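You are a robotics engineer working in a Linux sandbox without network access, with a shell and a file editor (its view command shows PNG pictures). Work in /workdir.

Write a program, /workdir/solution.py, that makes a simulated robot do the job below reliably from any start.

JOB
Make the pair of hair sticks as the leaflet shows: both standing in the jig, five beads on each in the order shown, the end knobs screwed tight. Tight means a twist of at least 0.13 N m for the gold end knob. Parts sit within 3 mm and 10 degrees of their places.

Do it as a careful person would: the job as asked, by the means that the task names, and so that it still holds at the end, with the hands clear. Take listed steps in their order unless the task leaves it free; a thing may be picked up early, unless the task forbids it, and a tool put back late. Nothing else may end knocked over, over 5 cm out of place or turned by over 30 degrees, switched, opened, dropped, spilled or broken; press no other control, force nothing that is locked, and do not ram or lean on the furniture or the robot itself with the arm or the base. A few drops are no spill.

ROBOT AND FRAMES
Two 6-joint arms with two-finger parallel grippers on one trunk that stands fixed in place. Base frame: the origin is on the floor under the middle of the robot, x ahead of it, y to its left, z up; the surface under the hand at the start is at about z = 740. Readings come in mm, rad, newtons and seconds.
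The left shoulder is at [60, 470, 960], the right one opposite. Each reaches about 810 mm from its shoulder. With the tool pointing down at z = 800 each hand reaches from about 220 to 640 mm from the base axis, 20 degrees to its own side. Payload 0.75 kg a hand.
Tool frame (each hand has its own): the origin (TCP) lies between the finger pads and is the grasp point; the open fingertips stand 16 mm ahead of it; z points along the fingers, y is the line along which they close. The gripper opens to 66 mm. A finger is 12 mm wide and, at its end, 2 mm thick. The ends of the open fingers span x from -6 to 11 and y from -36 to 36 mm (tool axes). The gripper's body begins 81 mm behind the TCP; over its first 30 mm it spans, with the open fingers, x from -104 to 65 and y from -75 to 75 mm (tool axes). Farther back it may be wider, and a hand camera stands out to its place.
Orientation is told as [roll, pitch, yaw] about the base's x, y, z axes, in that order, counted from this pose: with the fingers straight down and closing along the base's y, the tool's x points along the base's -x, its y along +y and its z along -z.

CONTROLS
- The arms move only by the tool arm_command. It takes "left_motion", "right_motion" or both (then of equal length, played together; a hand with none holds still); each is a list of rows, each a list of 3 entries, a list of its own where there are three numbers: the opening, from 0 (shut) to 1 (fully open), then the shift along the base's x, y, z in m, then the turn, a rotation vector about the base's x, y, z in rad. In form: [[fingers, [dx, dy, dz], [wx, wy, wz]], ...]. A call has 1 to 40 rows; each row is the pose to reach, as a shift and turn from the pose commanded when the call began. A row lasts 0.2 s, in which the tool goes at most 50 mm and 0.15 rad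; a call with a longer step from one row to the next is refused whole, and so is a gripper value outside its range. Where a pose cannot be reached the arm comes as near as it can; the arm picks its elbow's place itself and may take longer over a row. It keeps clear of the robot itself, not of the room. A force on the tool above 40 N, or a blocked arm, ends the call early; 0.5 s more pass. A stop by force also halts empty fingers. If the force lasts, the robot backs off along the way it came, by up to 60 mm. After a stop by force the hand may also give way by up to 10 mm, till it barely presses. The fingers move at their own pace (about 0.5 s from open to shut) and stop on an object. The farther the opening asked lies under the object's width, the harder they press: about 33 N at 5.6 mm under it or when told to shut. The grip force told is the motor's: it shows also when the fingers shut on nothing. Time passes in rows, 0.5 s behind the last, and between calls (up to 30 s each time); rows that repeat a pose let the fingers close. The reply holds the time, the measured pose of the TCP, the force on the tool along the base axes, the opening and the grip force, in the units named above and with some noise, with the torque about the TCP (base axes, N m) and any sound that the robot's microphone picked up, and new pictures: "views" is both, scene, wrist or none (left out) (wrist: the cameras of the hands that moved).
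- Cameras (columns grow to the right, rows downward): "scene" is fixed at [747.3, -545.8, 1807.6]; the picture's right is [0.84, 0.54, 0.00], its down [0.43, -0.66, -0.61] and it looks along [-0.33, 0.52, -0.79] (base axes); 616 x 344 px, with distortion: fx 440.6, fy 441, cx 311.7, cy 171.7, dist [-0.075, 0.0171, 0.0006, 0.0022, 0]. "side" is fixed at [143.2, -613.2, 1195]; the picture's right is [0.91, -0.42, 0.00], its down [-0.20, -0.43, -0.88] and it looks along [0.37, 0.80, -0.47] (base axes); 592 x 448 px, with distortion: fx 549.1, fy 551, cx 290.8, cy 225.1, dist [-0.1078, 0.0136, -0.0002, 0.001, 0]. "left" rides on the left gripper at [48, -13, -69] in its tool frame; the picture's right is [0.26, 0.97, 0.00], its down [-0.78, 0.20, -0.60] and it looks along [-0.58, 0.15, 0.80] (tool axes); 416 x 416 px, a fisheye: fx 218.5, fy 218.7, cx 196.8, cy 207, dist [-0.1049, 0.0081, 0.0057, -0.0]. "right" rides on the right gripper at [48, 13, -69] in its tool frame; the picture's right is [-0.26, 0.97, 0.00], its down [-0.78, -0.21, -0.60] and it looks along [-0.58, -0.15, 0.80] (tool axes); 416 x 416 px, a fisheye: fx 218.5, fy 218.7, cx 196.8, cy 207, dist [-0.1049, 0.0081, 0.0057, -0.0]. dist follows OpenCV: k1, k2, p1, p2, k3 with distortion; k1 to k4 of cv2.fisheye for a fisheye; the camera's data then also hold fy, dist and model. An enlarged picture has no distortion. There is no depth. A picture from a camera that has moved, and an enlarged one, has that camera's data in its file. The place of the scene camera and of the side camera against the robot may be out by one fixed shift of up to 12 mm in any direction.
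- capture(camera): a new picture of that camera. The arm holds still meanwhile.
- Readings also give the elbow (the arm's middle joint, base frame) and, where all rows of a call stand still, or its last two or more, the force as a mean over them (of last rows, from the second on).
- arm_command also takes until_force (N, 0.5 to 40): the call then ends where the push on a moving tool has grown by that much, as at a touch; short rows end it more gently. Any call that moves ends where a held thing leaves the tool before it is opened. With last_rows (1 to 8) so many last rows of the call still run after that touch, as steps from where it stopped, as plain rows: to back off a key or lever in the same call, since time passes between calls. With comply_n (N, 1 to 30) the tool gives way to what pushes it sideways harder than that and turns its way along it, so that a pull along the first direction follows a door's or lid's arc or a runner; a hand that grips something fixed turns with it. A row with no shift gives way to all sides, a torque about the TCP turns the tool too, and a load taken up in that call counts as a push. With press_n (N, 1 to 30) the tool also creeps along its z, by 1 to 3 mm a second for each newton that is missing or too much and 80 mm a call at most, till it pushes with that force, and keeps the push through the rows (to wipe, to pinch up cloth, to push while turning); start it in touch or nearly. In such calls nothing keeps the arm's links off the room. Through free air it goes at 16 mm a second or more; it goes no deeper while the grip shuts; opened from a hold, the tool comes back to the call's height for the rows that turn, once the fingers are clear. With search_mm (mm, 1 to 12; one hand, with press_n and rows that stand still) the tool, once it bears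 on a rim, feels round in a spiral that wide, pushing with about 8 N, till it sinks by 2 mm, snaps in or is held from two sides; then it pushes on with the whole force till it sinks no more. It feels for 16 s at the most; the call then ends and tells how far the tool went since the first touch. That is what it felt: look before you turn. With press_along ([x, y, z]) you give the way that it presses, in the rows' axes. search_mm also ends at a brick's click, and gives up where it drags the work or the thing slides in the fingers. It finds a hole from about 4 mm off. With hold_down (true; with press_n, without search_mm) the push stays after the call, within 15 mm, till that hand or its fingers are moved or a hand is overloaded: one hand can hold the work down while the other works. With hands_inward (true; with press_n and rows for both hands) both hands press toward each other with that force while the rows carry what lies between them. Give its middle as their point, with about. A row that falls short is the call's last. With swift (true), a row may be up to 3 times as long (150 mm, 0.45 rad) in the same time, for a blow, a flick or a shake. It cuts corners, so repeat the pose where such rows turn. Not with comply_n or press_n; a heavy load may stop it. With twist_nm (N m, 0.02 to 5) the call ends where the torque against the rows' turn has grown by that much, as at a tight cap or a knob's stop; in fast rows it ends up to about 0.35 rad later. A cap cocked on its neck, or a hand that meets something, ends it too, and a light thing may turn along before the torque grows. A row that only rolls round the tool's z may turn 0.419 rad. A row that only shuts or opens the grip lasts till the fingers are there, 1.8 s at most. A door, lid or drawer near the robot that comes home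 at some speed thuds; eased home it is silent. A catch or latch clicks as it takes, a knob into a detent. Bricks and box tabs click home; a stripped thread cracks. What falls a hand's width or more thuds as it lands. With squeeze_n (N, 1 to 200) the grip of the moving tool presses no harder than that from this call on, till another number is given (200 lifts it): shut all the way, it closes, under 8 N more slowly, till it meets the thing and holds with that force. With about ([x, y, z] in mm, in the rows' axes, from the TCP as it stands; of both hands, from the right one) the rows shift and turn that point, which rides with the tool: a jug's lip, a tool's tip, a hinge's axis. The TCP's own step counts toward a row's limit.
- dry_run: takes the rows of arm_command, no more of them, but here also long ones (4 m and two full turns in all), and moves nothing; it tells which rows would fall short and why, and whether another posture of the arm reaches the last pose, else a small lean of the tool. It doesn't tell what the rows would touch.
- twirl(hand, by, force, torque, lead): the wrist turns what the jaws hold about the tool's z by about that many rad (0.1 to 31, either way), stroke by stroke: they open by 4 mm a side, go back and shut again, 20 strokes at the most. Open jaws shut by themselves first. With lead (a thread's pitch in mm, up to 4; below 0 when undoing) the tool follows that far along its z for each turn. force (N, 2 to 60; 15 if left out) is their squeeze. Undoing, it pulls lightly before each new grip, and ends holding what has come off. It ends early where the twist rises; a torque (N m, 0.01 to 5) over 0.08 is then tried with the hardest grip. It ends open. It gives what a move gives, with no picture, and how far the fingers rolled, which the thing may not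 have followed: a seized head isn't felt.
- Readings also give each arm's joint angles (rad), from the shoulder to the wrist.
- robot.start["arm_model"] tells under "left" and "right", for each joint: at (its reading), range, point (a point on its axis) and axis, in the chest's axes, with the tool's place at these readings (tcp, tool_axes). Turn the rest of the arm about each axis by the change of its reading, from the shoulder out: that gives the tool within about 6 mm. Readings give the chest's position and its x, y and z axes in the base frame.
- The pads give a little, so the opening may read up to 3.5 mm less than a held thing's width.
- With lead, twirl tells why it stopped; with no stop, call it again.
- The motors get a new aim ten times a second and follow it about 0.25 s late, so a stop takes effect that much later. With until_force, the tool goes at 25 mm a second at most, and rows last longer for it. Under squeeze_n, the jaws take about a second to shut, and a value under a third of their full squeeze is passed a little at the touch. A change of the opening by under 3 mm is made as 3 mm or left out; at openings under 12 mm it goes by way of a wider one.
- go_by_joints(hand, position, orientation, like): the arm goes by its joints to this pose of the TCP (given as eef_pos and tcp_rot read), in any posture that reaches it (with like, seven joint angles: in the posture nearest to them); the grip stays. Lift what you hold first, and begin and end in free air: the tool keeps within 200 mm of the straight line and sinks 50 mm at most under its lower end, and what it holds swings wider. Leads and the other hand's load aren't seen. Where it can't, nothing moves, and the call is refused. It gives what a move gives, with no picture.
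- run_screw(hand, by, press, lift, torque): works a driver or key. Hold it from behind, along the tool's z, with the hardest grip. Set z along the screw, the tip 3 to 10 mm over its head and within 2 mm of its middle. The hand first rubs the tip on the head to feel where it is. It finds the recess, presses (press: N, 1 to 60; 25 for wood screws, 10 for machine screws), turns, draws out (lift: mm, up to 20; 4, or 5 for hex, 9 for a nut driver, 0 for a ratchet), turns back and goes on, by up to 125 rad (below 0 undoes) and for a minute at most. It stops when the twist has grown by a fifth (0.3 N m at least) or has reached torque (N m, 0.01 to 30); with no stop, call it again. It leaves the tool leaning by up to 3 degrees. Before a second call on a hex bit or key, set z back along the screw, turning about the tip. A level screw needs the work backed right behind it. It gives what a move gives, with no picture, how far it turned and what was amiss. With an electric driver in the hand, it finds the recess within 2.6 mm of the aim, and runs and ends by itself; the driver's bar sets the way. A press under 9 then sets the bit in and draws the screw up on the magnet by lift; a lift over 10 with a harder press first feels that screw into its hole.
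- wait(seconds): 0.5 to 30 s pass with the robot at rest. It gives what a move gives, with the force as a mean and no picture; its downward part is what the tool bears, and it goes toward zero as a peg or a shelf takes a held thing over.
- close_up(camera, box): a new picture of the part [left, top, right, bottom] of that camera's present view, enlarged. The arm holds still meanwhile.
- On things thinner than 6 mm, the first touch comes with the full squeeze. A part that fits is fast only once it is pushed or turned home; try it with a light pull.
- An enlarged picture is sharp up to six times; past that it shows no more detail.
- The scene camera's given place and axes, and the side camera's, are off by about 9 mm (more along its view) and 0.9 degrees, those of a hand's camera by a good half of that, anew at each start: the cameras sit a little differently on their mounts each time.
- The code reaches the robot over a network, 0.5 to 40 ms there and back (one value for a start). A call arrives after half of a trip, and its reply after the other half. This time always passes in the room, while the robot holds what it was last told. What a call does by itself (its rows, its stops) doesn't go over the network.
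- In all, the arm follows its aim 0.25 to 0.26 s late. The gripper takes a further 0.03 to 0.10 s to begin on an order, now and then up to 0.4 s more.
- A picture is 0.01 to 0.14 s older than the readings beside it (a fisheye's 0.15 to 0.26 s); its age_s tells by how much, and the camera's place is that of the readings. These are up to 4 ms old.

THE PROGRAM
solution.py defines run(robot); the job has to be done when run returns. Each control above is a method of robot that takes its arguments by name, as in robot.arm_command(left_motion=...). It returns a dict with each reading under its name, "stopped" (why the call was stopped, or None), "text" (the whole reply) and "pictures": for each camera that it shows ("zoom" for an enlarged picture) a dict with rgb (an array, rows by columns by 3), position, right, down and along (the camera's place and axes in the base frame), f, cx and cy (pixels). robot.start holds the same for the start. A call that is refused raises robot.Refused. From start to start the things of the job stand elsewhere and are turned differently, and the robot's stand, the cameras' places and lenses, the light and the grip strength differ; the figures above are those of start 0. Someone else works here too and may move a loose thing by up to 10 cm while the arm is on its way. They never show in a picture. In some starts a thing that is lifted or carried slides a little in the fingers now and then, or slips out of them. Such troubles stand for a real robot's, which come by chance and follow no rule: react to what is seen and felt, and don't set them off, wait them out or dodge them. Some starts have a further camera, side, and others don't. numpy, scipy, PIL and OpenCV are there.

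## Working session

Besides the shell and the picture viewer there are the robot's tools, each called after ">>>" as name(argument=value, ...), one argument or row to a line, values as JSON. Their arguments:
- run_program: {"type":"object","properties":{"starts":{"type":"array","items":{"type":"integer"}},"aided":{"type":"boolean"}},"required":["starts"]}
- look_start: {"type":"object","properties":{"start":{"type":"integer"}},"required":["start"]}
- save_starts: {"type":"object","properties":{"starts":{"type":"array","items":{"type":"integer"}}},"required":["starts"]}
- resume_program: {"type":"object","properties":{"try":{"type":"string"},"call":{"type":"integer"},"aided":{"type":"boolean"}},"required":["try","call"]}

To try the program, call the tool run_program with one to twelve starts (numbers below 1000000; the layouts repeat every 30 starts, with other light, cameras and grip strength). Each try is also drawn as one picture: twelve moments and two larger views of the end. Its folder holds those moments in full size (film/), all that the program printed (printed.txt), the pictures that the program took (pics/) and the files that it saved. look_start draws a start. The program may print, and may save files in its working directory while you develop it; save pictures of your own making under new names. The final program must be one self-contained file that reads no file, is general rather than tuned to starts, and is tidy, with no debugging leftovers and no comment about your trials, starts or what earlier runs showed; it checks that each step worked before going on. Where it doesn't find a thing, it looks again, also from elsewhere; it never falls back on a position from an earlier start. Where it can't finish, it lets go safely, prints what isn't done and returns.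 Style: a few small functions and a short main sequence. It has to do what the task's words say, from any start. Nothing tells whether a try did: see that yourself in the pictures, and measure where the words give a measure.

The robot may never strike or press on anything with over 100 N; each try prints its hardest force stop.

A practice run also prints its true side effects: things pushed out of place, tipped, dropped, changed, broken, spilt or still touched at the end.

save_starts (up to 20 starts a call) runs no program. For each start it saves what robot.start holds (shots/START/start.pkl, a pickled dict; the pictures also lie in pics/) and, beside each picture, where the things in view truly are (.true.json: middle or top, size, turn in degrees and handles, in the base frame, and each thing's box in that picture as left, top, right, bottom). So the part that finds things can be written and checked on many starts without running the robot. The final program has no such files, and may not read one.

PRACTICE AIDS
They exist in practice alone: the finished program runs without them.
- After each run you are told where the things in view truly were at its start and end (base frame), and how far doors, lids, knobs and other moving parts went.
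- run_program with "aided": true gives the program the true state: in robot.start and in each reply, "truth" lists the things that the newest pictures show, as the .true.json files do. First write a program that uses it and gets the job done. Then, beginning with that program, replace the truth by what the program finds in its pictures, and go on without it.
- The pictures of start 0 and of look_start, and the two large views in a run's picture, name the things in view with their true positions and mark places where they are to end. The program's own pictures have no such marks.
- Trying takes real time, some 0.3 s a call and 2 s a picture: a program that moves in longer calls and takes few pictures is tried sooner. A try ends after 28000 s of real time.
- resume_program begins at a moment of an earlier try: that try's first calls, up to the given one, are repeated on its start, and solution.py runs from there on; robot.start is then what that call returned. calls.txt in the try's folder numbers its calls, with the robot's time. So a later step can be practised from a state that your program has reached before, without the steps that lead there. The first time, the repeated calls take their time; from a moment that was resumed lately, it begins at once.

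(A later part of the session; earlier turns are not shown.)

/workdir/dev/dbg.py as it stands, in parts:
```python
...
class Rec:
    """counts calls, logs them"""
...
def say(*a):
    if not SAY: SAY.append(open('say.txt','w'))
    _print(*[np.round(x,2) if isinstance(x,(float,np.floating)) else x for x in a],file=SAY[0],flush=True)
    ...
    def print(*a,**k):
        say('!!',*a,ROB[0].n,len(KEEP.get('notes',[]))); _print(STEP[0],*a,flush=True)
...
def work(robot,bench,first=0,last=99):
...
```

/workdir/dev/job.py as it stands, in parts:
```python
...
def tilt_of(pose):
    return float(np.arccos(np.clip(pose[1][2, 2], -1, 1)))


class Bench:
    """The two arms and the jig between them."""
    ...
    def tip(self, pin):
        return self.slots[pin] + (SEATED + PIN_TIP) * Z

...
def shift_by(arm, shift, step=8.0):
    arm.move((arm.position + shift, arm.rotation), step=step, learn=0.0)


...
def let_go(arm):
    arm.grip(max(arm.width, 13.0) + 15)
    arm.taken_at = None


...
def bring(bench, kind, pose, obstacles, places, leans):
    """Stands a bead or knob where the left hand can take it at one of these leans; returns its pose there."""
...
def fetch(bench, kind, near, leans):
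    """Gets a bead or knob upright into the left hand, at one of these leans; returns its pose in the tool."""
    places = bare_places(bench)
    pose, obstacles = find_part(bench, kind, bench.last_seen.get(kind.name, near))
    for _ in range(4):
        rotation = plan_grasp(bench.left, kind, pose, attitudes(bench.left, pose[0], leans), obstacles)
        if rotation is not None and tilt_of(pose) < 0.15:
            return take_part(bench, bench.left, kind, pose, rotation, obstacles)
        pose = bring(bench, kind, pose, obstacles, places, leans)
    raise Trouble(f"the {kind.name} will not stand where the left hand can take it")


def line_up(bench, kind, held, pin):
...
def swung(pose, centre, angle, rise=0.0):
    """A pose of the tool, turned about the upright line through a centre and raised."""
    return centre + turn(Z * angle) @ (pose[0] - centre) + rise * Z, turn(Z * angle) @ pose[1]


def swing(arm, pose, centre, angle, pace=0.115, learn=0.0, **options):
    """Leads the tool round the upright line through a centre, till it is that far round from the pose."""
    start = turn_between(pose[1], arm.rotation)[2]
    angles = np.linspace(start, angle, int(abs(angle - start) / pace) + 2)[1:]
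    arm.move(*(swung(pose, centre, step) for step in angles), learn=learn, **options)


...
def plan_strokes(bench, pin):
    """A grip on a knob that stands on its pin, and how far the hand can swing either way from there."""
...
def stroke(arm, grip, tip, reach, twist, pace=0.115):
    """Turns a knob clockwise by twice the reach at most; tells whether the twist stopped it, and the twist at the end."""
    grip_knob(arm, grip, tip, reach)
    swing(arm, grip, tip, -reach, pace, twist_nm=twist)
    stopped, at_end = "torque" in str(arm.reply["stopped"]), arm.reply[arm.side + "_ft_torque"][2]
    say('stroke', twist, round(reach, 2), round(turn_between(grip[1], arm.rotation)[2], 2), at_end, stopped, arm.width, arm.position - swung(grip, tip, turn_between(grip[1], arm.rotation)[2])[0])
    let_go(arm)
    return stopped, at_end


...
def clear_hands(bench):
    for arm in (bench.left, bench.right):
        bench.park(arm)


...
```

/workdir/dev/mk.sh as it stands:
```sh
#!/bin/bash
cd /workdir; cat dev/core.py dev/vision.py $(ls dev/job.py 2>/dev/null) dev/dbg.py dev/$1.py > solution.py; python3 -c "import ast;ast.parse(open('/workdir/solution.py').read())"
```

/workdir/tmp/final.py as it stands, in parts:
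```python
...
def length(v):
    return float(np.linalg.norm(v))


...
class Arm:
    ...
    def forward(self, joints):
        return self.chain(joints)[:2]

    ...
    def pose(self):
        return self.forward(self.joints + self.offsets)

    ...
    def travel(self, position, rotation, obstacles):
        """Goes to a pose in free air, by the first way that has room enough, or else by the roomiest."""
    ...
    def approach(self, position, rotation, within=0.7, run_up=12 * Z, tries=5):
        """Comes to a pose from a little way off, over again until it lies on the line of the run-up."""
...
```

```bash
cd /workdir; python3 - <<'E'
import glob,re,numpy as np
np.set_printoptions(precision=1,suppress=True,linewidth=200)
fin={'175':((0,0),(2,0)),'170':((2,0),(0,0)),'179':((1,0),(0,0)),'174':((0,0),(0,1)),'167':((0,0),(1,0)),'164':((-1,0),(2,0)),'153':((1,0),(2,0)),'155':((2,2),(2,1)),'163':((0,0),(0,0)),'156':((0,0),(2,0)),'159':((0,0),(1,0)),'171':((1,0),(2,-2))}
for f in sorted(glob.glob('runs/064_*/say.txt')):
    T={0:[],1:[]};S={}
    for l in open(f):
        if l.startswith('==='): cur=int(l.split()[1])
        if l.startswith('tip'): T[cur%2].append([float(x) for x in re.findall(r'-?[\d.]+',l)[:2]])
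        if l.startswith('slot '): S[cur%2]=[float(x) for x in re.findall(r'-?[\d.]+',l)[:2]]
    for p in (0,1):
        t=np.array(T[p]); d=t-t[-1]
        print(f[14:17],p,'fin',fin[f[14:17]][p],'x',d[:,0],'y',d[:,1],'slot',np.array(S[p])-t[-1])
E
awk '/^=== 6 /,/^=== 7 /' runs/064_start174/say.txt | grep -v "^held\|^at\|^near" | cut -c1-150 | head -40
```

```text
153 0 fin (1, 0) x [0.4 0.4 0.4 0.4 0.3 0. ] y [ 0.5  0.3  0.6  0.4 -0.2  0. ] slot [1.3 1. ]
153 1 fin (2, 0) x [-0.8 -0.2 -0.2 -0.9 -0.6  0. ] y [ 0.1 -0.5 -0.   0.5  0.1  0. ] slot [-1.2  0.2]
155 0 fin (2, 2) x [-1.2 -1.5 -0.4 -0.   0.7  0. ] y [-1.4 -0.8 -0.5 -0.4 -0.5  0. ] slot [-1.5 -2.2]
155 1 fin (2, 1) x [-0.3 -0.9  0.2  0.5  0.6  0. ] y [ 0.3 -0.1 -0.7 -0.1 -0.6  0. ] slot [-1.1 -0.9]
156 0 fin (0, 0) x [3.  2.  2.  2.7 1.8 0. ] y [ 0.6  0.7  0.1 -0.2  0.4  0. ] slot [2.7 0.3]
156 1 fin (2, 0) x [-0.4 -0.8  0.1 -0.1  0.4  0. ] y [-0.1  0.  -0.3  0.  -0.2  0. ] slot [-0.5 -0.2]
159 0 fin (0, 0) x [ 0.1 -0.4  0.6  0.1  0.2  0. ] y [ 0.3 -0.3 -0.1  0.3  0.6  0. ] slot [0.1 0.3]
159 1 fin (1, 0) x [ 0.4  1.1  0.4  0.3 -0.2  0. ] y [-0.5 -0.2  0.1  0.2  0.3  0. ] slot [ 0.1 -0.2]
163 0 fin (0, 0) x [ 0.8  0.2  0.3  0.4 -0.5  0. ] y [ 1.   0.6 -0.2  1.   0.4  0. ] slot [0.9 0. ]
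163 1 fin (0, 0) x [ 0.1  0.1 -0.1 -0.1  0.   0. ] y [-0.8 -0.2 -0.2  0.  -0.2  0. ] slot [ 0.3 -0.8]
164 0 fin (-1, 0) x [ 0.9 -1.2 -1.3 -0.7 -0.4  0. ] y [-1.   0.1  0.1 -0.9 -1.4  0. ] slot [ 1.  -0.1]
164 1 fin (2, 0) x [-1.9 -1.1 -1.7 -0.9 -1.7  0. ] y [1.  0.8 0.9 0.4 0.5 0. ] slot [-0.9  1.1]
167 0 fin (0, 0) x [0.6 1.  0.7 1.1 1.1 0. ] y [-0.2 -0.6 -0.4 -0.7 -0.4  0. ] slot [1.4 0.6]
167 1 fin (1, 0) x [0.1 1.3 0.1 1.  1.7 0. ] y [ 0.2  0.2  1.5  0.7 -0.3  0. ] slot [1.2 1. ]
170 0 fin (2, 0) x [-0.5 -1.1  0.1 -0.4 -0.7  0. ] y [-0.6  0.2 -0.5 -0.3 -0.   0. ] slot [-0.8 -0.3]
170 1 fin (0, 0) x [-3.4 -2.2 -1.7 -0.5 -0.9  0. ] y [-0.4 -0.4 -0.2 -0.2 -0.9  0. ] slot [-2.9 -0.5]
171 0 fin (1, 0) x [ 0.3  0.  -0.   0.3  0.1  0. ] y [0.3 0.7 0.5 0.5 0.2 0. ] slot [-0.4  0.8]
171 1 fin (2, -2) x [-2.1 -2.1  0.1  0.2 -0.3  0. ] y [ 2.5  1.7 -0.1 -0.5  0.1  0. ] slot [-2.   2.5]
174 0 fin (0, 0) x [-0.8  0.5 -0.5 -0.2  0.3  0. ] y [1.2 0.5 1.1 0.7 0.4 0. ] slot [-0.5  0.8]
174 1 fin (0, 1) x [1.4 0.2 0.1 0.3 0.4 0. ] y [-0.3 -0.1 -0.1 -0.  -0.4  0. ] slot [0.5 0.2]
175 0 fin (0, 0) x [ 1.2  0.7  0.8  0.8  0.4 -2.   0. ] y [-0.6 -0.6  0.  -0.5 -0.8  0.5  0. ] slot [ 1.6 -0.1]
175 1 fin (2, 0) x [-0.8  0.4  0.1 -0.3 -0.   0. ] y [ 1.6 -0.3 -0.7 -0.6 -0.3  0. ] slot [0.4 2.3]
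179 0 fin (1, 0) x [-0.2 -0.8 -0.7  0.3 -0.8  0. ] y [-0.7  0.8  0.2 -0.1  0.3  0. ] slot [-0.5  1.4]
179 1 fin (0, 0) x [-0.4  0.6  0.5 -0.1  0.4  0. ] y [-0.6  0.3 -0.3 -0.  -0.4  0. ] slot [0.8 0.8]
=== 6 threading the right pink bead 550.2 245 61
seen pink bead [ 338.26 -200.16  750.97] 0.0 0.0 [ 1.02 -0.08]
seen pink bead [ 338.03 -200.29  750.85] 0.0 0.0 [1.02 0.  ]
put [ 0.17  0.99 -0.86] [ 0.2  2.6 -0.8]
seen pink bead [275.11 108.65 744.89] 0.0 0.0 [1.02 0.  ]
seen pink bead [275.5  106.08 744.47] 0.0 0.0 [1.03 0.  ]
put [ 1.24 -1.33 -1.8 ] [ 2.4 -3.1  0.4]
seen pink bead [276.9  107.47 744.3 ] 0.0 0.0 [1.02 0.  ]
seen pink bead [276.71 110.02 744.35] 0.0 0.0 [1.05 0.  ]
put [ 0.5  -1.08 -2.22] [ 1.  -1.1 -0.1]
seen pink bead [277.03 107.78 744.28] 0.0 0.0 [1.02 0.  ]
seen pink bead [276.79 110.36 743.98] 0.0 0.0 [1.05 0.  ]
put [ 0.3  -0.39 -2.57] [ 1.1 -2.  -1.3]
seen pink bead [276.68 108.33 744.31] 0.0 0.0 [1.04 0.  ]
!! Trying again: the pink bead will not stand where the left hand can take it. 331 80
seen pink bead [276.5  108.23 744.51] 0.0 0.0 [1.04 0.  ]
seen pink bead [276.51 110.99 744.32] 0.0 0.0 [1.05 0.  ]
put [ 0.6   0.06 -2.22] [-0.2 -0.3 -1.4]
seen pink bead [277.1   48.67 744.09] 0.0 0.0 [1.04 0.  ]
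seen pink bead [275.67  51.61 744.32] 0.0 0.0 [1.03 0.  ]
tip [373.87  88.27 936.87] [ 1.28 -0.75 -0.03] 3 [0.03, 0.09, 0.06]
ease [0. 0. 0.] [0.69 0.21 0.32] [-1.9  2.  -2.7] 16.2
down [ -0.32  -0.93 -44.78] [-0.9  2.2 -1.8] 16.2
on pin [-1.   -0.97 -1.07] 0.85 [5.04 0.77 0.26]
=== 7 threading the left pink bead 892.4 387 94
```

```bash
cd /workdir; python3 - <<'E'
p='dev/job.py'; s=open(p).read()
s=s.replace("""        pose = bring(bench, kind, pose, obstacles, places, leans)
""","""        pose = bring(bench, kind, pose, obstacles, places, leans)
        if tilt_of(pose) < 0.15:
            places = [place for place in places if length(place - pose[0]) > 30]
""")
s=s.replace("""    stopped, at_end = "torque" in str(arm.reply["stopped"]), arm.reply[arm.side + "_ft_torque"][2]
""","""    stopped, roll_axis = "torque" in str(arm.reply["stopped"]), arm.forward(arm.joints)[1][:, 2]
    at_end = arm.reply[arm.side + "_ft_torque"] @ roll_axis / roll_axis[2]
""")
open(p,'w').write(s)
E
cat > dev/ws.py <<'E'
def yaw(arm,tip):
    T=arm.robot.capture(camera='left')['truth']; out={}
    for t in T:
        if length((np.array(t['centre'])-tip)[:2])<12: out[t['name']]=t
    k=out.get('gold end knob',{}).get('yaw',np.nan); s=out.get('brown hair stick',{}).get('yaw',np.nan)
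    return (k-s+180)%360-180
def turn_by(arm,g,tip,a0,a1,sq,pace=0.05):
    swing(arm,g,tip,a0,learn=0.4)
    if length(arm.position-swung(g,tip,a0)[0])>2: arm.approach(*swung(g,tip,a0))
    arm.grip(0,squeeze_n=sq); arm.grip(0); f=arm.reply['left_grasp_force']
    swing(arm,g,tip,a1,pace,twist_nm=0.6); f2=arm.reply['left_grasp_force']
    let_go(arm); return f,f2,yaw(arm,tip)
def stairs(bench,pin):
    arm=bench.left; tip=bench.tip(pin)
    grip,reach=plan_strokes(bench,pin); arm.opening=30.
    arm.travel(grip[0]+35*Z,grip[1],bench.obstacles); arm.approach(*grip); r0=yaw(arm,tip); out=[]
    for sq,w in ((200,-1),(200,-1),(16,1),(16,1),(20,1),(23,1),(25,1),(27,1),(200,1),(200,1)):
        f,f2,r=turn_by(arm,grip,tip,0.2*w,-0.2*w,sq); out.append('%s%.0f/%.0f:%.0f'%('-' if w<0 else '',f,f2,(r-r0+180)%360-180))
    say('stairs',pin,r0,' '.join(out)); shift_by(arm,40*Z)
def main(robot):
    robot=Rec(robot); bench=Bench(robot); work(robot,bench)
    for t in robot.capture(camera='scene')['truth']: say('final',t['name'],t['centre'],t.get('tilt'))
    for pin in (0,1):
        try: stairs(bench,pin)
        except Trouble as t: say('stairs failed',t); return
    clear_hands(bench)
E
dev/mk.sh ws
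```

```text
(no output)
```

>>> run_program(
  starts=[181,182,187,188,190,191,195,196,198,199,202,203],
  aided=true,
)

```text
start 181: the program ran to its end; ended at 3301 s after 1454 calls; force stops 0; side effects: none; picture: runs/068_start181/film.png
truly, at the start (base frame, mm): brown hair stick middle [438.0, 302.0, 764.0], turned 0.0 degrees; gold spacer bead middle [436.0, -221.0, 748.0], turned -115.0 degrees; pink barrel bead middle [430.0, -116.0, 751.0], turned -115.0 degrees; white pearl bead middle [462.0, -284.0, 752.0], turned -115.0 degrees; teal faceted bead middle [456.0, -179.0, 751.0], turned -115.0 degrees; purple drum bead middle [371.0, -242.0, 749.0], turned -115.0 degrees; brown hair stick middle [486.0, 302.0, 764.0], turned 0.0 degrees; gold spacer bead middle [520.0, -159.0, 748.0], turned -115.0 degrees; pink barrel bead middle [417.0, -263.0, 751.0], turned -115.0 degrees; white pearl bead middle [410.0, -158.0, 752.0], turned -115.0 degrees; teal faceted bead middle [391.0, -200.0, 751.0], turned -115.0 degrees; purple drum bead middle [501.0, -200.0, 749.0], turned -115.0 degrees; gold end knob middle [592.0, 324.0, 757.0], turned -90.0 degrees; gold end knob middle [591.0, 270.0, 757.0], turned -86.0 degrees; orange barrel bead middle [475.0, -138.0, 751.0], turned -115.0 degrees; bead tray middle [446.0, -200.0, 744.0], turned -115.0 degrees
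truly, at the end (base frame, mm): brown hair stick middle [522.0, 120.0, 841.0], turned 89.0 degrees; gold spacer bead middle [522.0, 41.0, 871.0], turned -175.0 degrees; pink barrel bead middle [522.0, 41.0, 883.0], turned -155.0 degrees; white pearl bead middle [523.0, 121.0, 898.0], turned -114.0 degrees; teal faceted bead middle [522.0, 41.0, 913.0], turned -150.0 degrees; purple drum bead middle [522.0, 41.0, 925.0], turned -150.0 degrees; brown hair stick middle [522.0, 40.0, 841.0], turned 86.0 degrees; gold spacer bead middle [523.0, 121.0, 871.0], turned -146.0 degrees; pink barrel bead middle [523.0, 121.0, 883.0], turned -103.0 degrees; white pearl bead middle [522.0, 41.0, 898.0], turned -156.0 degrees; teal faceted bead middle [523.0, 121.0, 913.0], turned -127.0 degrees; purple drum bead middle [523.0, 121.0, 925.0], turned -128.0 degrees; gold end knob middle [522.0, 41.0, 941.0], turned 151.0 degrees; gold end knob middle [522.0, 120.0, 941.0], turned 5.0 degrees; green faceted bead middle [482.0, -241.0, 751.0], turned -115.0 degrees; bead tray middle [446.0, -199.0, 744.0], turned -115.0 degrees
15 END 3028.4

start 182: the program ran to its end; ended at 2861 s after 1255 calls; force stops 0; side effects: none; picture: runs/068_start182/film.png
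truly, at the start (base frame, mm): brown hair stick middle [338.0, 302.0, 764.0], turned 0.0 degrees; gold spacer bead middle [391.0, -170.0, 748.0], turned -82.0 degrees; pink barrel bead middle [328.0, -86.0, 751.0], turned -82.0 degrees; white pearl bead middle [447.0, -208.0, 752.0], turned -82.0 degrees; teal faceted bead middle [384.0, -124.0, 751.0], turned -82.0 degrees; purple drum bead middle [348.0, -222.0, 749.0], turned -82.0 degrees; brown hair stick middle [386.0, 302.0, 764.0], turned 0.0 degrees; gold spacer bead middle [427.0, -71.0, 748.0], turned -82.0 degrees; pink barrel bead middle [397.0, -215.0, 751.0], turned -82.0 degrees; white pearl bead middle [335.0, -131.0, 752.0], turned -82.0 degrees; teal faceted bead middle [341.0, -177.0, 751.0], turned -82.0 degrees; purple drum bead middle [434.0, -117.0, 749.0], turned -82.0 degrees; gold end knob middle [493.0, 346.0, 757.0], turned 69.0 degrees; gold end knob middle [495.0, 277.0, 757.0], turned -92.0 degrees; orange barrel bead middle [377.0, -79.0, 751.0], turned -82.0 degrees; bead tray middle [387.0, -147.0, 744.0], turned -82.0 degrees
truly, at the end (base frame, mm): brown hair stick middle [422.0, 40.0, 841.0], turned 86.0 degrees; gold spacer bead middle [422.0, 40.0, 871.0], turned -163.0 degrees; pink barrel bead middle [422.0, 40.0, 883.0], turned -114.0 degrees; white pearl bead middle [422.0, 41.0, 898.0], turned -99.0 degrees; teal faceted bead middle [422.0, 119.0, 913.0], turned -112.0 degrees; purple drum bead middle [422.0, 40.0, 925.0], turned -133.0 degrees; brown hair stick middle [422.0, 120.0, 841.0], turned 86.0 degrees; gold spacer bead middle [422.0, 120.0, 871.0], turned -167.0 degrees; pink barrel bead middle [422.0, 119.0, 883.0], turned -83.0 degrees; white pearl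 bead middle [422.0, 119.0, 898.0], turned -114.0 degrees; teal faceted bead middle [422.0, 41.0, 913.0], turned -137.0 degrees; purple drum bead middle [422.0, 120.0, 925.0], turned -98.0 degrees; gold end knob middle [422.0, 120.0, 941.0], turned 34.0 degrees; gold end knob middle [422.0, 40.0, 941.0], turned -59.0 degrees; green faceted bead middle [440.0, -162.0, 751.0], turned -82.0 degrees; bead tray middle [387.0, -147.0, 744.0], turned -82.0 degrees
15 END 2641.2

start 187: the program ran to its end; ended at 2944 s after 1301 calls; force stops 0; side effects: none; picture: runs/068_start187/film.png
truly, at the start (base frame, mm): brown hair stick middle [338.0, 302.0, 764.0], turned 0.0 degrees; gold spacer bead middle [340.0, -210.0, 748.0], turned -110.0 degrees; pink barrel bead middle [325.0, -106.0, 751.0], turned -110.0 degrees; white pearl bead middle [372.0, -270.0, 752.0], turned -110.0 degrees; teal faceted bead middle [356.0, -167.0, 751.0], turned -110.0 degrees; purple drum bead middle [278.0, -236.0, 749.0], turned -110.0 degrees; brown hair stick middle [386.0, 302.0, 764.0], turned 0.0 degrees; gold spacer bead middle [419.0, -140.0, 748.0], turned -110.0 degrees; pink barrel bead middle [325.0, -253.0, 751.0], turned -110.0 degrees; white pearl bead middle [309.0, -150.0, 752.0], turned -110.0 degrees; teal faceted bead middle [293.0, -193.0, 751.0], turned -110.0 degrees; purple drum bead middle [403.0, -184.0, 749.0], turned -110.0 degrees; gold end knob middle [497.0, 332.0, 757.0], turned -87.0 degrees; gold end knob middle [494.0, 298.0, 757.0], turned -103.0 degrees; orange barrel bead middle [372.0, -123.0, 751.0], turned -110.0 degrees; bead tray middle [348.0, -188.0, 744.0], turned -110.0 degrees
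truly, at the end (base frame, mm): brown hair stick middle [422.0, 40.0, 841.0], turned 92.0 degrees; pink barrel bead middle [422.0, 120.0, 883.0], turned -135.0 degrees; white pearl bead middle [423.0, 40.0, 898.0], turned -131.0 degrees; teal faceted bead middle [423.0, 40.0, 913.0], turned -135.0 degrees; purple drum bead middle [422.0, 40.0, 925.0], turned 169.0 degrees; brown hair stick middle [422.0, 120.0, 841.0], turned 88.0 degrees; gold spacer bead middle [422.0, 120.0, 871.0], turned -160.0 degrees; pink barrel bead middle [423.0, 40.0, 883.0], turned -78.0 degrees; white pearl bead middle [422.0, 120.0, 898.0], turned -133.0 degrees; teal faceted bead middle [422.0, 120.0, 913.0], turned -147.0 degrees; purple drum bead middle [422.0, 120.0, 925.0], turned -114.0 degrees; gold end knob middle [422.0, 120.0, 941.0], turned 95.0 degrees; gold end knob middle [422.0, 40.0, 941.0], turned 152.0 degrees; green faceted bead middle [387.0, -227.0, 751.0], turned -110.0 degrees; bead tray middle [348.0, -188.0, 744.0], turned -110.0 degrees; bandana middle [440.0, -490.0, 744.0], its own corners [[242.0, -586.0, 740.0], [495.0, -506.0, 744.0], [645.0, -440.0, 741.0], [336.0, -571.0, 741.0]], 60% lying open
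15 END 2726.6

start 188: the program ran to its end; ended at 2715 s after 1204 calls; force stops 0; side effects: none; picture: runs/068_start188/film.png
truly, at the start (base frame, mm): brown hair stick middle [288.0, 352.0, 764.0], turned 0.0 degrees; gold spacer bead middle [350.0, -180.0, 748.0], turned -117.0 degrees; pink barrel bead middle [347.0, -75.0, 751.0], turned -117.0 degrees; white pearl bead middle [374.0, -244.0, 752.0], turned -117.0 degrees; teal faceted bead middle [371.0, -139.0, 751.0], turned -117.0 degrees; purple drum bead middle [285.0, -198.0, 749.0], turned -117.0 degrees; brown hair stick middle [336.0, 352.0, 764.0], turned 0.0 degrees; gold spacer bead middle [436.0, -121.0, 748.0], turned -117.0 degrees; pink barrel bead middle [329.0, -221.0, 751.0], turned -117.0 degrees; white pearl bead middle [326.0, -116.0, 752.0], turned -117.0 degrees; teal faceted bead middle [306.0, -157.0, 751.0], turned -117.0 degrees; purple drum bead middle [416.0, -162.0, 749.0], turned -117.0 degrees; gold end knob middle [447.0, 373.0, 757.0], turned -86.0 degrees; gold end knob middle [442.0, 326.0, 757.0], turned -90.0 degrees; orange barrel bead middle [392.0, -98.0, 751.0], turned -117.0 degrees; bead tray middle [361.0, -160.0, 744.0], turned -117.0 degrees
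truly, at the end (base frame, mm): brown hair stick middle [372.0, 90.0, 841.0], turned 87.0 degrees; gold spacer bead middle [372.0, 90.0, 871.0], turned -128.0 degrees; pink barrel bead middle [372.0, 90.0, 883.0], turned -128.0 degrees; white pearl bead middle [372.0, 89.0, 898.0], turned -129.0 degrees; teal faceted bead middle [372.0, 170.0, 913.0], turned -124.0 degrees; purple drum bead middle [372.0, 89.0, 925.0], turned -155.0 degrees; brown hair stick middle [372.0, 170.0, 841.0], turned 86.0 degrees; gold spacer bead middle [371.0, 170.0, 871.0], turned -102.0 degrees; pink barrel bead middle [372.0, 170.0, 883.0], turned -96.0 degrees; white pearl bead middle [372.0, 170.0, 898.0], turned -138.0 degrees; teal faceted bead middle [372.0, 89.0, 913.0], turned -132.0 degrees; purple drum bead middle [372.0, 170.0, 925.0], turned -132.0 degrees; gold end knob middle [372.0, 170.0, 941.0], turned 136.0 degrees; gold end knob middle [372.0, 88.0, 941.0], turned -44.0 degrees; bandana middle [390.0, -440.0, 744.0], its own corners [[192.0, -536.0, 740.0], [445.0, -456.0, 744.0], [595.0, -390.0, 741.0], [285.0, -521.0, 741.0]], 60% lying open; green faceted bead middle [395.0, -202.0, 751.0], turned -117.0 degrees
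2 Trying again: it does not go in.
15 END 2480.6

start 190: the program ran to its end; ended at 2764 s after 1236 calls; force stops 0; side effects: none; picture: runs/068_start190/film.png
truly, at the start (base frame, mm): brown hair stick middle [338.0, 302.0, 764.0], turned 0.0 degrees; gold spacer bead middle [370.0, -228.0, 748.0], turned -110.0 degrees; pink barrel bead middle [355.0, -125.0, 751.0], turned -110.0 degrees; white pearl bead middle [401.0, -289.0, 752.0], turned -110.0 degrees; teal faceted bead middle [386.0, -185.0, 751.0], turned -110.0 degrees; purple drum bead middle [307.0, -254.0, 749.0], turned -110.0 degrees; brown hair stick middle [386.0, 302.0, 764.0], turned 0.0 degrees; gold spacer bead middle [449.0, -159.0, 748.0], turned -110.0 degrees; pink barrel bead middle [354.0, -272.0, 751.0], turned -110.0 degrees; white pearl bead middle [339.0, -168.0, 752.0], turned -110.0 degrees; teal faceted bead middle [323.0, -211.0, 751.0], turned -110.0 degrees; purple drum bead middle [433.0, -202.0, 749.0], turned -110.0 degrees; gold end knob middle [488.0, 331.0, 757.0], turned -91.0 degrees; gold end knob middle [497.0, 277.0, 757.0], turned -90.0 degrees; orange barrel bead middle [402.0, -142.0, 751.0], turned -110.0 degrees; bead tray middle [378.0, -207.0, 744.0], turned -110.0 degrees
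truly, at the end (base frame, mm): brown hair stick middle [422.0, 40.0, 841.0], turned 86.0 degrees; gold spacer bead middle [422.0, 40.0, 871.0], turned -156.0 degrees; pink barrel bead middle [422.0, 41.0, 883.0], turned -149.0 degrees; white pearl bead middle [422.0, 41.0, 898.0], turned -113.0 degrees; teal faceted bead middle [422.0, 41.0, 913.0], turned -130.0 degrees; purple drum bead middle [422.0, 41.0, 925.0], turned -166.0 degrees; brown hair stick middle [422.0, 120.0, 841.0], turned 90.0 degrees; gold spacer bead middle [422.0, 121.0, 871.0], turned -130.0 degrees; pink barrel bead middle [422.0, 121.0, 883.0], turned -80.0 degrees; white pearl bead middle [422.0, 121.0, 898.0], turned -103.0 degrees; teal faceted bead middle [422.0, 121.0, 913.0], turned -115.0 degrees; purple drum bead middle [422.0, 121.0, 925.0], turned -114.0 degrees; gold end knob middle [422.0, 40.0, 941.0], turned 130.0 degrees; gold end knob middle [422.0, 121.0, 941.0], turned -33.0 degrees; green faceted bead middle [417.0, -246.0, 751.0], turned -110.0 degrees; bead tray middle [378.0, -208.0, 744.0], turned -110.0 degrees
7 Trying again: the pink bead is not where it was thought to be.
15 END 2545.8

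start 191: the program ran to its end; ended at 2676 s after 1173 calls; force stops 0; side effects: none; picture: runs/068_start191/film.png
truly, at the start (base frame, mm): brown hair stick middle [338.0, 302.0, 764.0], turned 0.0 degrees; gold spacer bead middle [339.0, -158.0, 748.0], turned -102.0 degrees; pink barrel bead middle [309.0, -57.0, 751.0], turned -102.0 degrees; white pearl bead middle [378.0, -213.0, 752.0], turned -102.0 degrees; teal faceted bead middle [349.0, -113.0, 751.0], turned -102.0 degrees; purple drum bead middle [280.0, -192.0, 749.0], turned -102.0 degrees; brown hair stick middle [386.0, 302.0, 764.0], turned 0.0 degrees; gold spacer bead middle [407.0, -78.0, 748.0], turned -102.0 degrees; pink barrel bead middle [329.0, -203.0, 751.0], turned -102.0 degrees; white pearl bead middle [300.0, -102.0, 752.0], turned -102.0 degrees; teal faceted bead middle [290.0, -147.0, 751.0], turned -102.0 degrees; purple drum bead middle [398.0, -123.0, 749.0], turned -102.0 degrees; gold end knob middle [493.0, 322.0, 757.0], turned -88.0 degrees; gold end knob middle [492.0, 276.0, 757.0], turned -90.0 degrees; orange barrel bead middle [358.0, -68.0, 751.0], turned -102.0 degrees; bead tray middle [344.0, -135.0, 744.0], turned -102.0 degrees
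truly, at the end (base frame, mm): brown hair stick middle [422.0, 40.0, 841.0], turned 86.0 degrees; gold spacer bead middle [422.0, 41.0, 871.0], turned -149.0 degrees; pink barrel bead middle [422.0, 120.0, 883.0], turned -111.0 degrees; white pearl bead middle [422.0, 120.0, 898.0], turned -98.0 degrees; teal faceted bead middle [422.0, 41.0, 913.0], turned -120.0 degrees; purple drum bead middle [422.0, 41.0, 925.0], turned -143.0 degrees; brown hair stick middle [422.0, 120.0, 841.0], turned 86.0 degrees; gold spacer bead middle [422.0, 120.0, 871.0], turned -150.0 degrees; pink barrel bead middle [422.0, 41.0, 883.0], turned -101.0 degrees; white pearl bead middle [422.0, 41.0, 898.0], turned -138.0 degrees; teal faceted bead middle [422.0, 120.0, 913.0], turned -60.0 degrees; purple drum bead middle [422.0, 121.0, 925.0], turned -110.0 degrees; gold end knob middle [422.0, 40.0, 941.0], turned 133.0 degrees; gold end knob middle [422.0, 120.0, 941.0], turned -49.0 degrees; green faceted bead middle [387.0, -169.0, 751.0], turned -102.0 degrees; bead tray middle [343.0, -136.0, 744.0], turned -102.0 degrees
15 END 2448.8

start 195: the program ran to its end; ended at 3093 s after 1375 calls; force stops 0; side effects: none; picture: runs/068_start195/film.png
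truly, at the start (base frame, mm): brown hair stick middle [438.0, 302.0, 764.0], turned 0.0 degrees; gold spacer bead middle [458.0, -163.0, 748.0], turned -83.0 degrees; pink barrel bead middle [397.0, -78.0, 751.0], turned -83.0 degrees; white pearl bead middle [514.0, -202.0, 752.0], turned -83.0 degrees; teal faceted bead middle [452.0, -117.0, 751.0], turned -83.0 degrees; purple drum bead middle [415.0, -215.0, 749.0], turned -83.0 degrees; brown hair stick middle [486.0, 302.0, 764.0], turned 0.0 degrees; gold spacer bead middle [496.0, -65.0, 748.0], turned -83.0 degrees; pink barrel bead middle [464.0, -209.0, 751.0], turned -83.0 degrees; white pearl bead middle [403.0, -124.0, 752.0], turned -83.0 degrees; teal faceted bead middle [409.0, -169.0, 751.0], turned -83.0 degrees; purple drum bead middle [502.0, -111.0, 749.0], turned -83.0 degrees; gold end knob middle [591.0, 318.0, 757.0], turned -85.0 degrees; gold end knob middle [592.0, 276.0, 757.0], turned -90.0 degrees; orange barrel bead middle [447.0, -72.0, 751.0], turned -83.0 degrees; bead tray middle [455.0, -140.0, 744.0], turned -83.0 degrees
truly, at the end (base frame, mm): brown hair stick middle [522.0, 120.0, 841.0], turned 86.0 degrees; gold spacer bead middle [522.0, 120.0, 871.0], turned 32.0 degrees; pink barrel bead middle [522.0, 121.0, 883.0], turned 34.0 degrees; white pearl bead middle [522.0, 121.0, 898.0], turned -165.0 degrees; teal faceted bead middle [522.0, 40.0, 913.0], turned -93.0 degrees; purple drum bead middle [522.0, 120.0, 925.0], turned 177.0 degrees; brown hair stick middle [522.0, 40.0, 841.0], turned 86.0 degrees; gold spacer bead middle [522.0, 40.0, 871.0], turned -153.0 degrees; pink barrel bead middle [522.0, 40.0, 883.0], turned -81.0 degrees; white pearl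 bead middle [522.0, 40.0, 898.0], turned -112.0 degrees; teal faceted bead middle [522.0, 121.0, 913.0], turned -51.0 degrees; purple drum bead middle [522.0, 39.0, 925.0], turned -125.0 degrees; gold end knob middle [522.0, 120.0, 941.0], turned 162.0 degrees; gold end knob middle [522.0, 39.0, 941.0], turned -37.0 degrees; bead tray middle [455.0, -140.0, 744.0], turned -83.0 degrees; green faceted bead middle [508.0, -156.0, 751.0], turned -83.0 degrees
15 END 2868.5

start 196: the program ran to its end; ended at 3035 s after 1362 calls; force stops 0; side effects: none; picture: runs/068_start196/film.png
truly, at the start (base frame, mm): brown hair stick middle [338.0, 302.0, 764.0], turned 0.0 degrees; gold spacer bead middle [417.0, -220.0, 748.0], turned -69.0 degrees; pink barrel bead middle [337.0, -152.0, 751.0], turned -69.0 degrees; white pearl bead middle [480.0, -245.0, 752.0], turned -69.0 degrees; teal faceted bead middle [400.0, -177.0, 751.0], turned -69.0 degrees; purple drum bead middle [387.0, -281.0, 749.0], turned -69.0 degrees; brown hair stick middle [386.0, 302.0, 764.0], turned 0.0 degrees; gold spacer bead middle [431.0, -116.0, 748.0], turned -69.0 degrees; pink barrel bead middle [433.0, -263.0, 751.0], turned -69.0 degrees; white pearl bead middle [354.0, -195.0, 752.0], turned -69.0 degrees; teal faceted bead middle [370.0, -238.0, 751.0], turned -69.0 degrees; purple drum bead middle [447.0, -159.0, 749.0], turned -69.0 degrees; gold end knob middle [482.0, 313.0, 757.0], turned -51.0 degrees; gold end knob middle [486.0, 271.0, 757.0], turned -86.0 degrees; orange barrel bead middle [384.0, -134.0, 751.0], turned -69.0 degrees; bead tray middle [409.0, -199.0, 744.0], turned -69.0 degrees
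truly, at the end (base frame, mm): brown hair stick middle [422.0, 120.0, 841.0], turned 91.0 degrees; gold spacer bead middle [424.0, 40.0, 871.0], turned -164.0 degrees; pink barrel bead middle [422.0, 120.0, 883.0], turned -72.0 degrees; white pearl bead middle [424.0, 40.0, 898.0], turned -147.0 degrees; teal faceted bead middle [422.0, 120.0, 913.0], turned -79.0 degrees; purple drum bead middle [423.0, 40.0, 925.0], turned -129.0 degrees; brown hair stick middle [423.0, 40.0, 841.0], turned 90.0 degrees; gold spacer bead middle [422.0, 120.0, 871.0], turned -83.0 degrees; pink barrel bead middle [424.0, 40.0, 883.0], turned -92.0 degrees; white pearl bead middle [422.0, 120.0, 898.0], turned -95.0 degrees; teal faceted bead middle [424.0, 40.0, 913.0], turned -147.0 degrees; purple drum bead middle [422.0, 120.0, 925.0], turned -115.0 degrees; gold end knob middle [424.0, 40.0, 941.0], turned -30.0 degrees; gold end knob middle [422.0, 120.0, 941.0], turned -43.0 degrees; bead tray middle [408.0, -198.0, 744.0], turned -69.0 degrees; green faceted bead middle [463.0, -202.0, 751.0], turned -69.0 degrees
15 END 2764.7

start 198: the program ran to its end; ended at 3364 s after 1479 calls; force stops 0; side effects: none; picture: runs/068_start198/film.png
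truly, at the start (base frame, mm): brown hair stick middle [388.0, 352.0, 764.0], turned 0.0 degrees; gold spacer bead middle [438.0, -181.0, 748.0], turned -94.0 degrees; pink barrel bead middle [394.0, -86.0, 751.0], turned -94.0 degrees; white pearl bead middle [486.0, -230.0, 752.0], turned -94.0 degrees; teal faceted bead middle [441.0, -135.0, 751.0], turned -94.0 degrees; purple drum bead middle [386.0, -224.0, 749.0], turned -94.0 degrees; brown hair stick middle [436.0, 352.0, 764.0], turned 0.0 degrees; gold spacer bead middle [494.0, -92.0, 748.0], turned -94.0 degrees; pink barrel bead middle [436.0, -227.0, 751.0], turned -94.0 degrees; white pearl bead middle [391.0, -132.0, 752.0], turned -94.0 degrees; teal faceted bead middle [389.0, -178.0, 751.0], turned -94.0 degrees; purple drum bead middle [491.0, -138.0, 749.0], turned -94.0 degrees; gold end knob middle [539.0, 379.0, 757.0], turned -100.0 degrees; gold end knob middle [541.0, 318.0, 757.0], turned -90.0 degrees; orange barrel bead middle [444.0, -89.0, 751.0], turned -94.0 degrees; bead tray middle [440.0, -158.0, 744.0], turned -94.0 degrees
truly, at the end (base frame, mm): brown hair stick middle [472.0, 170.0, 841.0], turned 87.0 degrees; gold spacer bead middle [472.0, 89.0, 871.0], turned -127.0 degrees; pink barrel bead middle [472.0, 171.0, 883.0], turned -92.0 degrees; white pearl bead middle [472.0, 89.0, 898.0], turned -98.0 degrees; teal faceted bead middle [472.0, 171.0, 913.0], turned -73.0 degrees; purple drum bead middle [472.0, 91.0, 925.0], turned -103.0 degrees; brown hair stick middle [472.0, 90.0, 841.0], turned 86.0 degrees; gold spacer bead middle [472.0, 171.0, 871.0], turned -128.0 degrees; pink barrel bead middle [472.0, 89.0, 883.0], turned -79.0 degrees; white pearl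 bead middle [472.0, 171.0, 898.0], turned -93.0 degrees; teal faceted bead middle [472.0, 89.0, 913.0], turned -110.0 degrees; purple drum bead middle [472.0, 170.0, 925.0], turned -76.0 degrees; gold end knob middle [472.0, 90.0, 941.0], turned 138.0 degrees; gold end knob middle [472.0, 170.0, 941.0], turned -34.0 degrees; bandana middle [490.0, -440.0, 744.0], its own corners [[292.0, -536.0, 740.0], [545.0, -456.0, 744.0], [695.0, -390.0, 741.0], [385.0, -521.0, 741.0]], 60% lying open; bead tray middle [441.0, -159.0, 744.0], turned -94.0 degrees
2 Trying again: it does not go in.
15 END 3044.5

start 199: the program ran to its end; ended at 2465 s after 1095 calls; force stops 0; side effects: none; picture: runs/068_start199/film.png
truly, at the start (base frame, mm): brown hair stick middle [288.0, 402.0, 764.0], turned 0.0 degrees; gold spacer bead middle [328.0, -119.0, 748.0], turned -83.0 degrees; pink barrel bead middle [267.0, -34.0, 751.0], turned -83.0 degrees; white pearl bead middle [383.0, -158.0, 752.0], turned -83.0 degrees; teal faceted bead middle [322.0, -73.0, 751.0], turned -83.0 degrees; purple drum bead middle [284.0, -171.0, 749.0], turned -83.0 degrees; brown hair stick middle [336.0, 402.0, 764.0], turned 0.0 degrees; gold spacer bead middle [366.0, -21.0, 748.0], turned -83.0 degrees; pink barrel bead middle [334.0, -165.0, 751.0], turned -83.0 degrees; white pearl bead middle [273.0, -79.0, 752.0], turned -83.0 degrees; teal faceted bead middle [278.0, -125.0, 751.0], turned -83.0 degrees; purple drum bead middle [372.0, -67.0, 749.0], turned -83.0 degrees; gold end knob middle [446.0, 437.0, 757.0], turned -14.0 degrees; gold end knob middle [439.0, 378.0, 757.0], turned -99.0 degrees; orange barrel bead middle [317.0, -28.0, 751.0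], turned -83.0 degrees; bead tray middle [325.0, -96.0, 744.0], turned -83.0 degrees
truly, at the end (base frame, mm): brown hair stick middle [372.0, 140.0, 841.0], turned 86.0 degrees; gold spacer bead middle [372.0, 140.0, 871.0], turned -111.0 degrees; pink barrel bead middle [372.0, 139.0, 883.0], turned -39.0 degrees; white pearl bead middle [372.0, 139.0, 898.0], turned -43.0 degrees; teal faceted bead middle [372.0, 139.0, 913.0], turned -118.0 degrees; purple drum bead middle [372.0, 139.0, 925.0], turned -91.0 degrees; brown hair stick middle [372.0, 220.0, 841.0], turned 86.0 degrees; gold spacer bead middle [371.0, 220.0, 871.0], turned -80.0 degrees; pink barrel bead middle [372.0, 221.0, 883.0], turned -28.0 degrees; white pearl bead middle [372.0, 221.0, 898.0], turned -17.0 degrees; teal faceted bead middle [372.0, 221.0, 913.0], turned -72.0 degrees; purple drum bead middle [372.0, 221.0, 925.0], turned -108.0 degrees; gold end knob middle [372.0, 140.0, 941.0], turned -60.0 degrees; gold end knob middle [372.0, 220.0, 941.0], turned -70.0 degrees; bandana middle [390.0, -390.0, 744.0], its own corners [[192.0, -486.0, 740.0], [445.0, -406.0, 744.0], [595.0, -340.0, 741.0], [285.0, -471.0, 741.0]], 60% lying open; green faceted bead middle [378.0, -113.0, 751.0], turned -83.0 degrees
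15 END 2242.9

start 202: the program ran to its end; ended at 3079 s after 1385 calls; force stops 0; side effects: none; picture: runs/068_start202/film.png
truly, at the start (base frame, mm): brown hair stick middle [388.0, 302.0, 764.0], turned 0.0 degrees; gold spacer bead middle [415.0, -175.0, 748.0], turned -109.0 degrees; pink barrel bead middle [397.0, -71.0, 751.0], turned -109.0 degrees; white pearl bead middle [447.0, -234.0, 752.0], turned -109.0 degrees; teal faceted bead middle [430.0, -131.0, 751.0], turned -109.0 degrees; purple drum bead middle [352.0, -202.0, 749.0], turned -109.0 degrees; brown hair stick middle [436.0, 302.0, 764.0], turned 0.0 degrees; gold spacer bead middle [492.0, -104.0, 748.0], turned -109.0 degrees; pink barrel bead middle [400.0, -218.0, 751.0], turned -109.0 degrees; white pearl bead middle [382.0, -115.0, 752.0], turned -109.0 degrees; teal faceted bead middle [367.0, -158.0, 751.0], turned -109.0 degrees; purple drum bead middle [477.0, -148.0, 749.0], turned -109.0 degrees; gold end knob middle [542.0, 333.0, 757.0], turned -94.0 degrees; gold end knob middle [539.0, 277.0, 757.0], turned -93.0 degrees; orange barrel bead middle [445.0, -88.0, 751.0], turned -109.0 degrees; bead tray middle [422.0, -153.0, 744.0], turned -109.0 degrees
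truly, at the end (base frame, mm): brown hair stick middle [472.0, 120.0, 841.0], turned 86.0 degrees; gold spacer bead middle [472.0, 40.0, 871.0], turned -167.0 degrees; pink barrel bead middle [472.0, 40.0, 883.0], turned -167.0 degrees; white pearl bead middle [472.0, 120.0, 898.0], turned -43.0 degrees; teal faceted bead middle [472.0, 40.0, 913.0], turned -160.0 degrees; purple drum bead middle [472.0, 119.0, 925.0], turned -157.0 degrees; brown hair stick middle [472.0, 40.0, 841.0], turned 86.0 degrees; gold spacer bead middle [472.0, 120.0, 871.0], turned -114.0 degrees; pink barrel bead middle [472.0, 120.0, 883.0], turned -38.0 degrees; white pearl bead middle [472.0, 40.0, 898.0], turned -168.0 degrees; teal faceted bead middle [472.0, 120.0, 913.0], turned 15.0 degrees; purple drum bead middle [472.0, 40.0, 925.0], turned -174.0 degrees; gold end knob middle [472.0, 119.0, 941.0], turned 118.0 degrees; gold end knob middle [472.0, 40.0, 941.0], turned -62.0 degrees; green faceted bead middle [462.0, -191.0, 751.0], turned -109.0 degrees; bead tray middle [422.0, -154.0, 744.0], turned -109.0 degrees
15 Trying again: no loose end knob is to be seen.
15 END 2822.1

start 203: the program ran to its end; ended at 2855 s after 1257 calls; force stops 0; side effects: none; picture: runs/068_start203/film.png
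truly, at the start (base frame, mm): brown hair stick middle [438.0, 302.0, 764.0], turned 0.0 degrees; gold spacer bead middle [423.0, -160.0, 748.0], turned -88.0 degrees; pink barrel bead middle [369.0, -70.0, 751.0], turned -88.0 degrees; white pearl bead middle [475.0, -204.0, 752.0], turned -88.0 degrees; teal faceted bead middle [421.0, -114.0, 751.0], turned -88.0 degrees; purple drum bead middle [375.0, -208.0, 749.0], turned -88.0 degrees; brown hair stick middle [486.0, 302.0, 764.0], turned 0.0 degrees; gold spacer bead middle [469.0, -66.0, 748.0], turned -88.0 degrees; pink barrel bead middle [425.0, -206.0, 751.0], turned -88.0 degrees; white pearl bead middle [371.0, -116.0, 752.0], turned -88.0 degrees; teal faceted bead middle [373.0, -162.0, 751.0], turned -88.0 degrees; purple drum bead middle [471.0, -112.0, 749.0], turned -88.0 degrees; gold end knob middle [590.0, 329.0, 757.0], turned -86.0 degrees; gold end knob middle [596.0, 280.0, 757.0], turned -93.0 degrees; orange barrel bead middle [419.0, -68.0, 751.0], turned -88.0 degrees; bead tray middle [422.0, -137.0, 744.0], turned -88.0 degrees
truly, at the end (base frame, mm): brown hair stick middle [522.0, 120.0, 841.0], turned 86.0 degrees; gold spacer bead middle [522.0, 119.0, 871.0], turned -142.0 degrees; pink barrel bead middle [522.0, 119.0, 883.0], turned -90.0 degrees; white pearl bead middle [522.0, 119.0, 898.0], turned -91.0 degrees; teal faceted bead middle [524.0, 38.0, 913.0], turned -124.0 degrees; purple drum bead middle [524.0, 38.0, 925.0], turned -103.0 degrees; brown hair stick middle [523.0, 39.0, 841.0], turned 90.0 degrees; gold spacer bead middle [523.0, 38.0, 871.0], turned -136.0 degrees; pink barrel bead middle [523.0, 38.0, 883.0], turned -90.0 degrees; white pearl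 bead middle [524.0, 38.0, 898.0], turned -110.0 degrees; teal faceted bead middle [522.0, 119.0, 913.0], turned -101.0 degrees; purple drum bead middle [522.0, 120.0, 925.0], turned -97.0 degrees; gold end knob middle [522.0, 120.0, 941.0], turned 161.0 degrees; gold end knob middle [524.0, 38.0, 941.0], turned -39.0 degrees; bead tray middle [422.0, -138.0, 744.0], turned -88.0 degrees; green faceted bead middle [473.0, -159.0, 751.0], turned -88.0 degrees
4 Trying again: the gold spacer is not where it was thought to be.
15 END 2634.1
```

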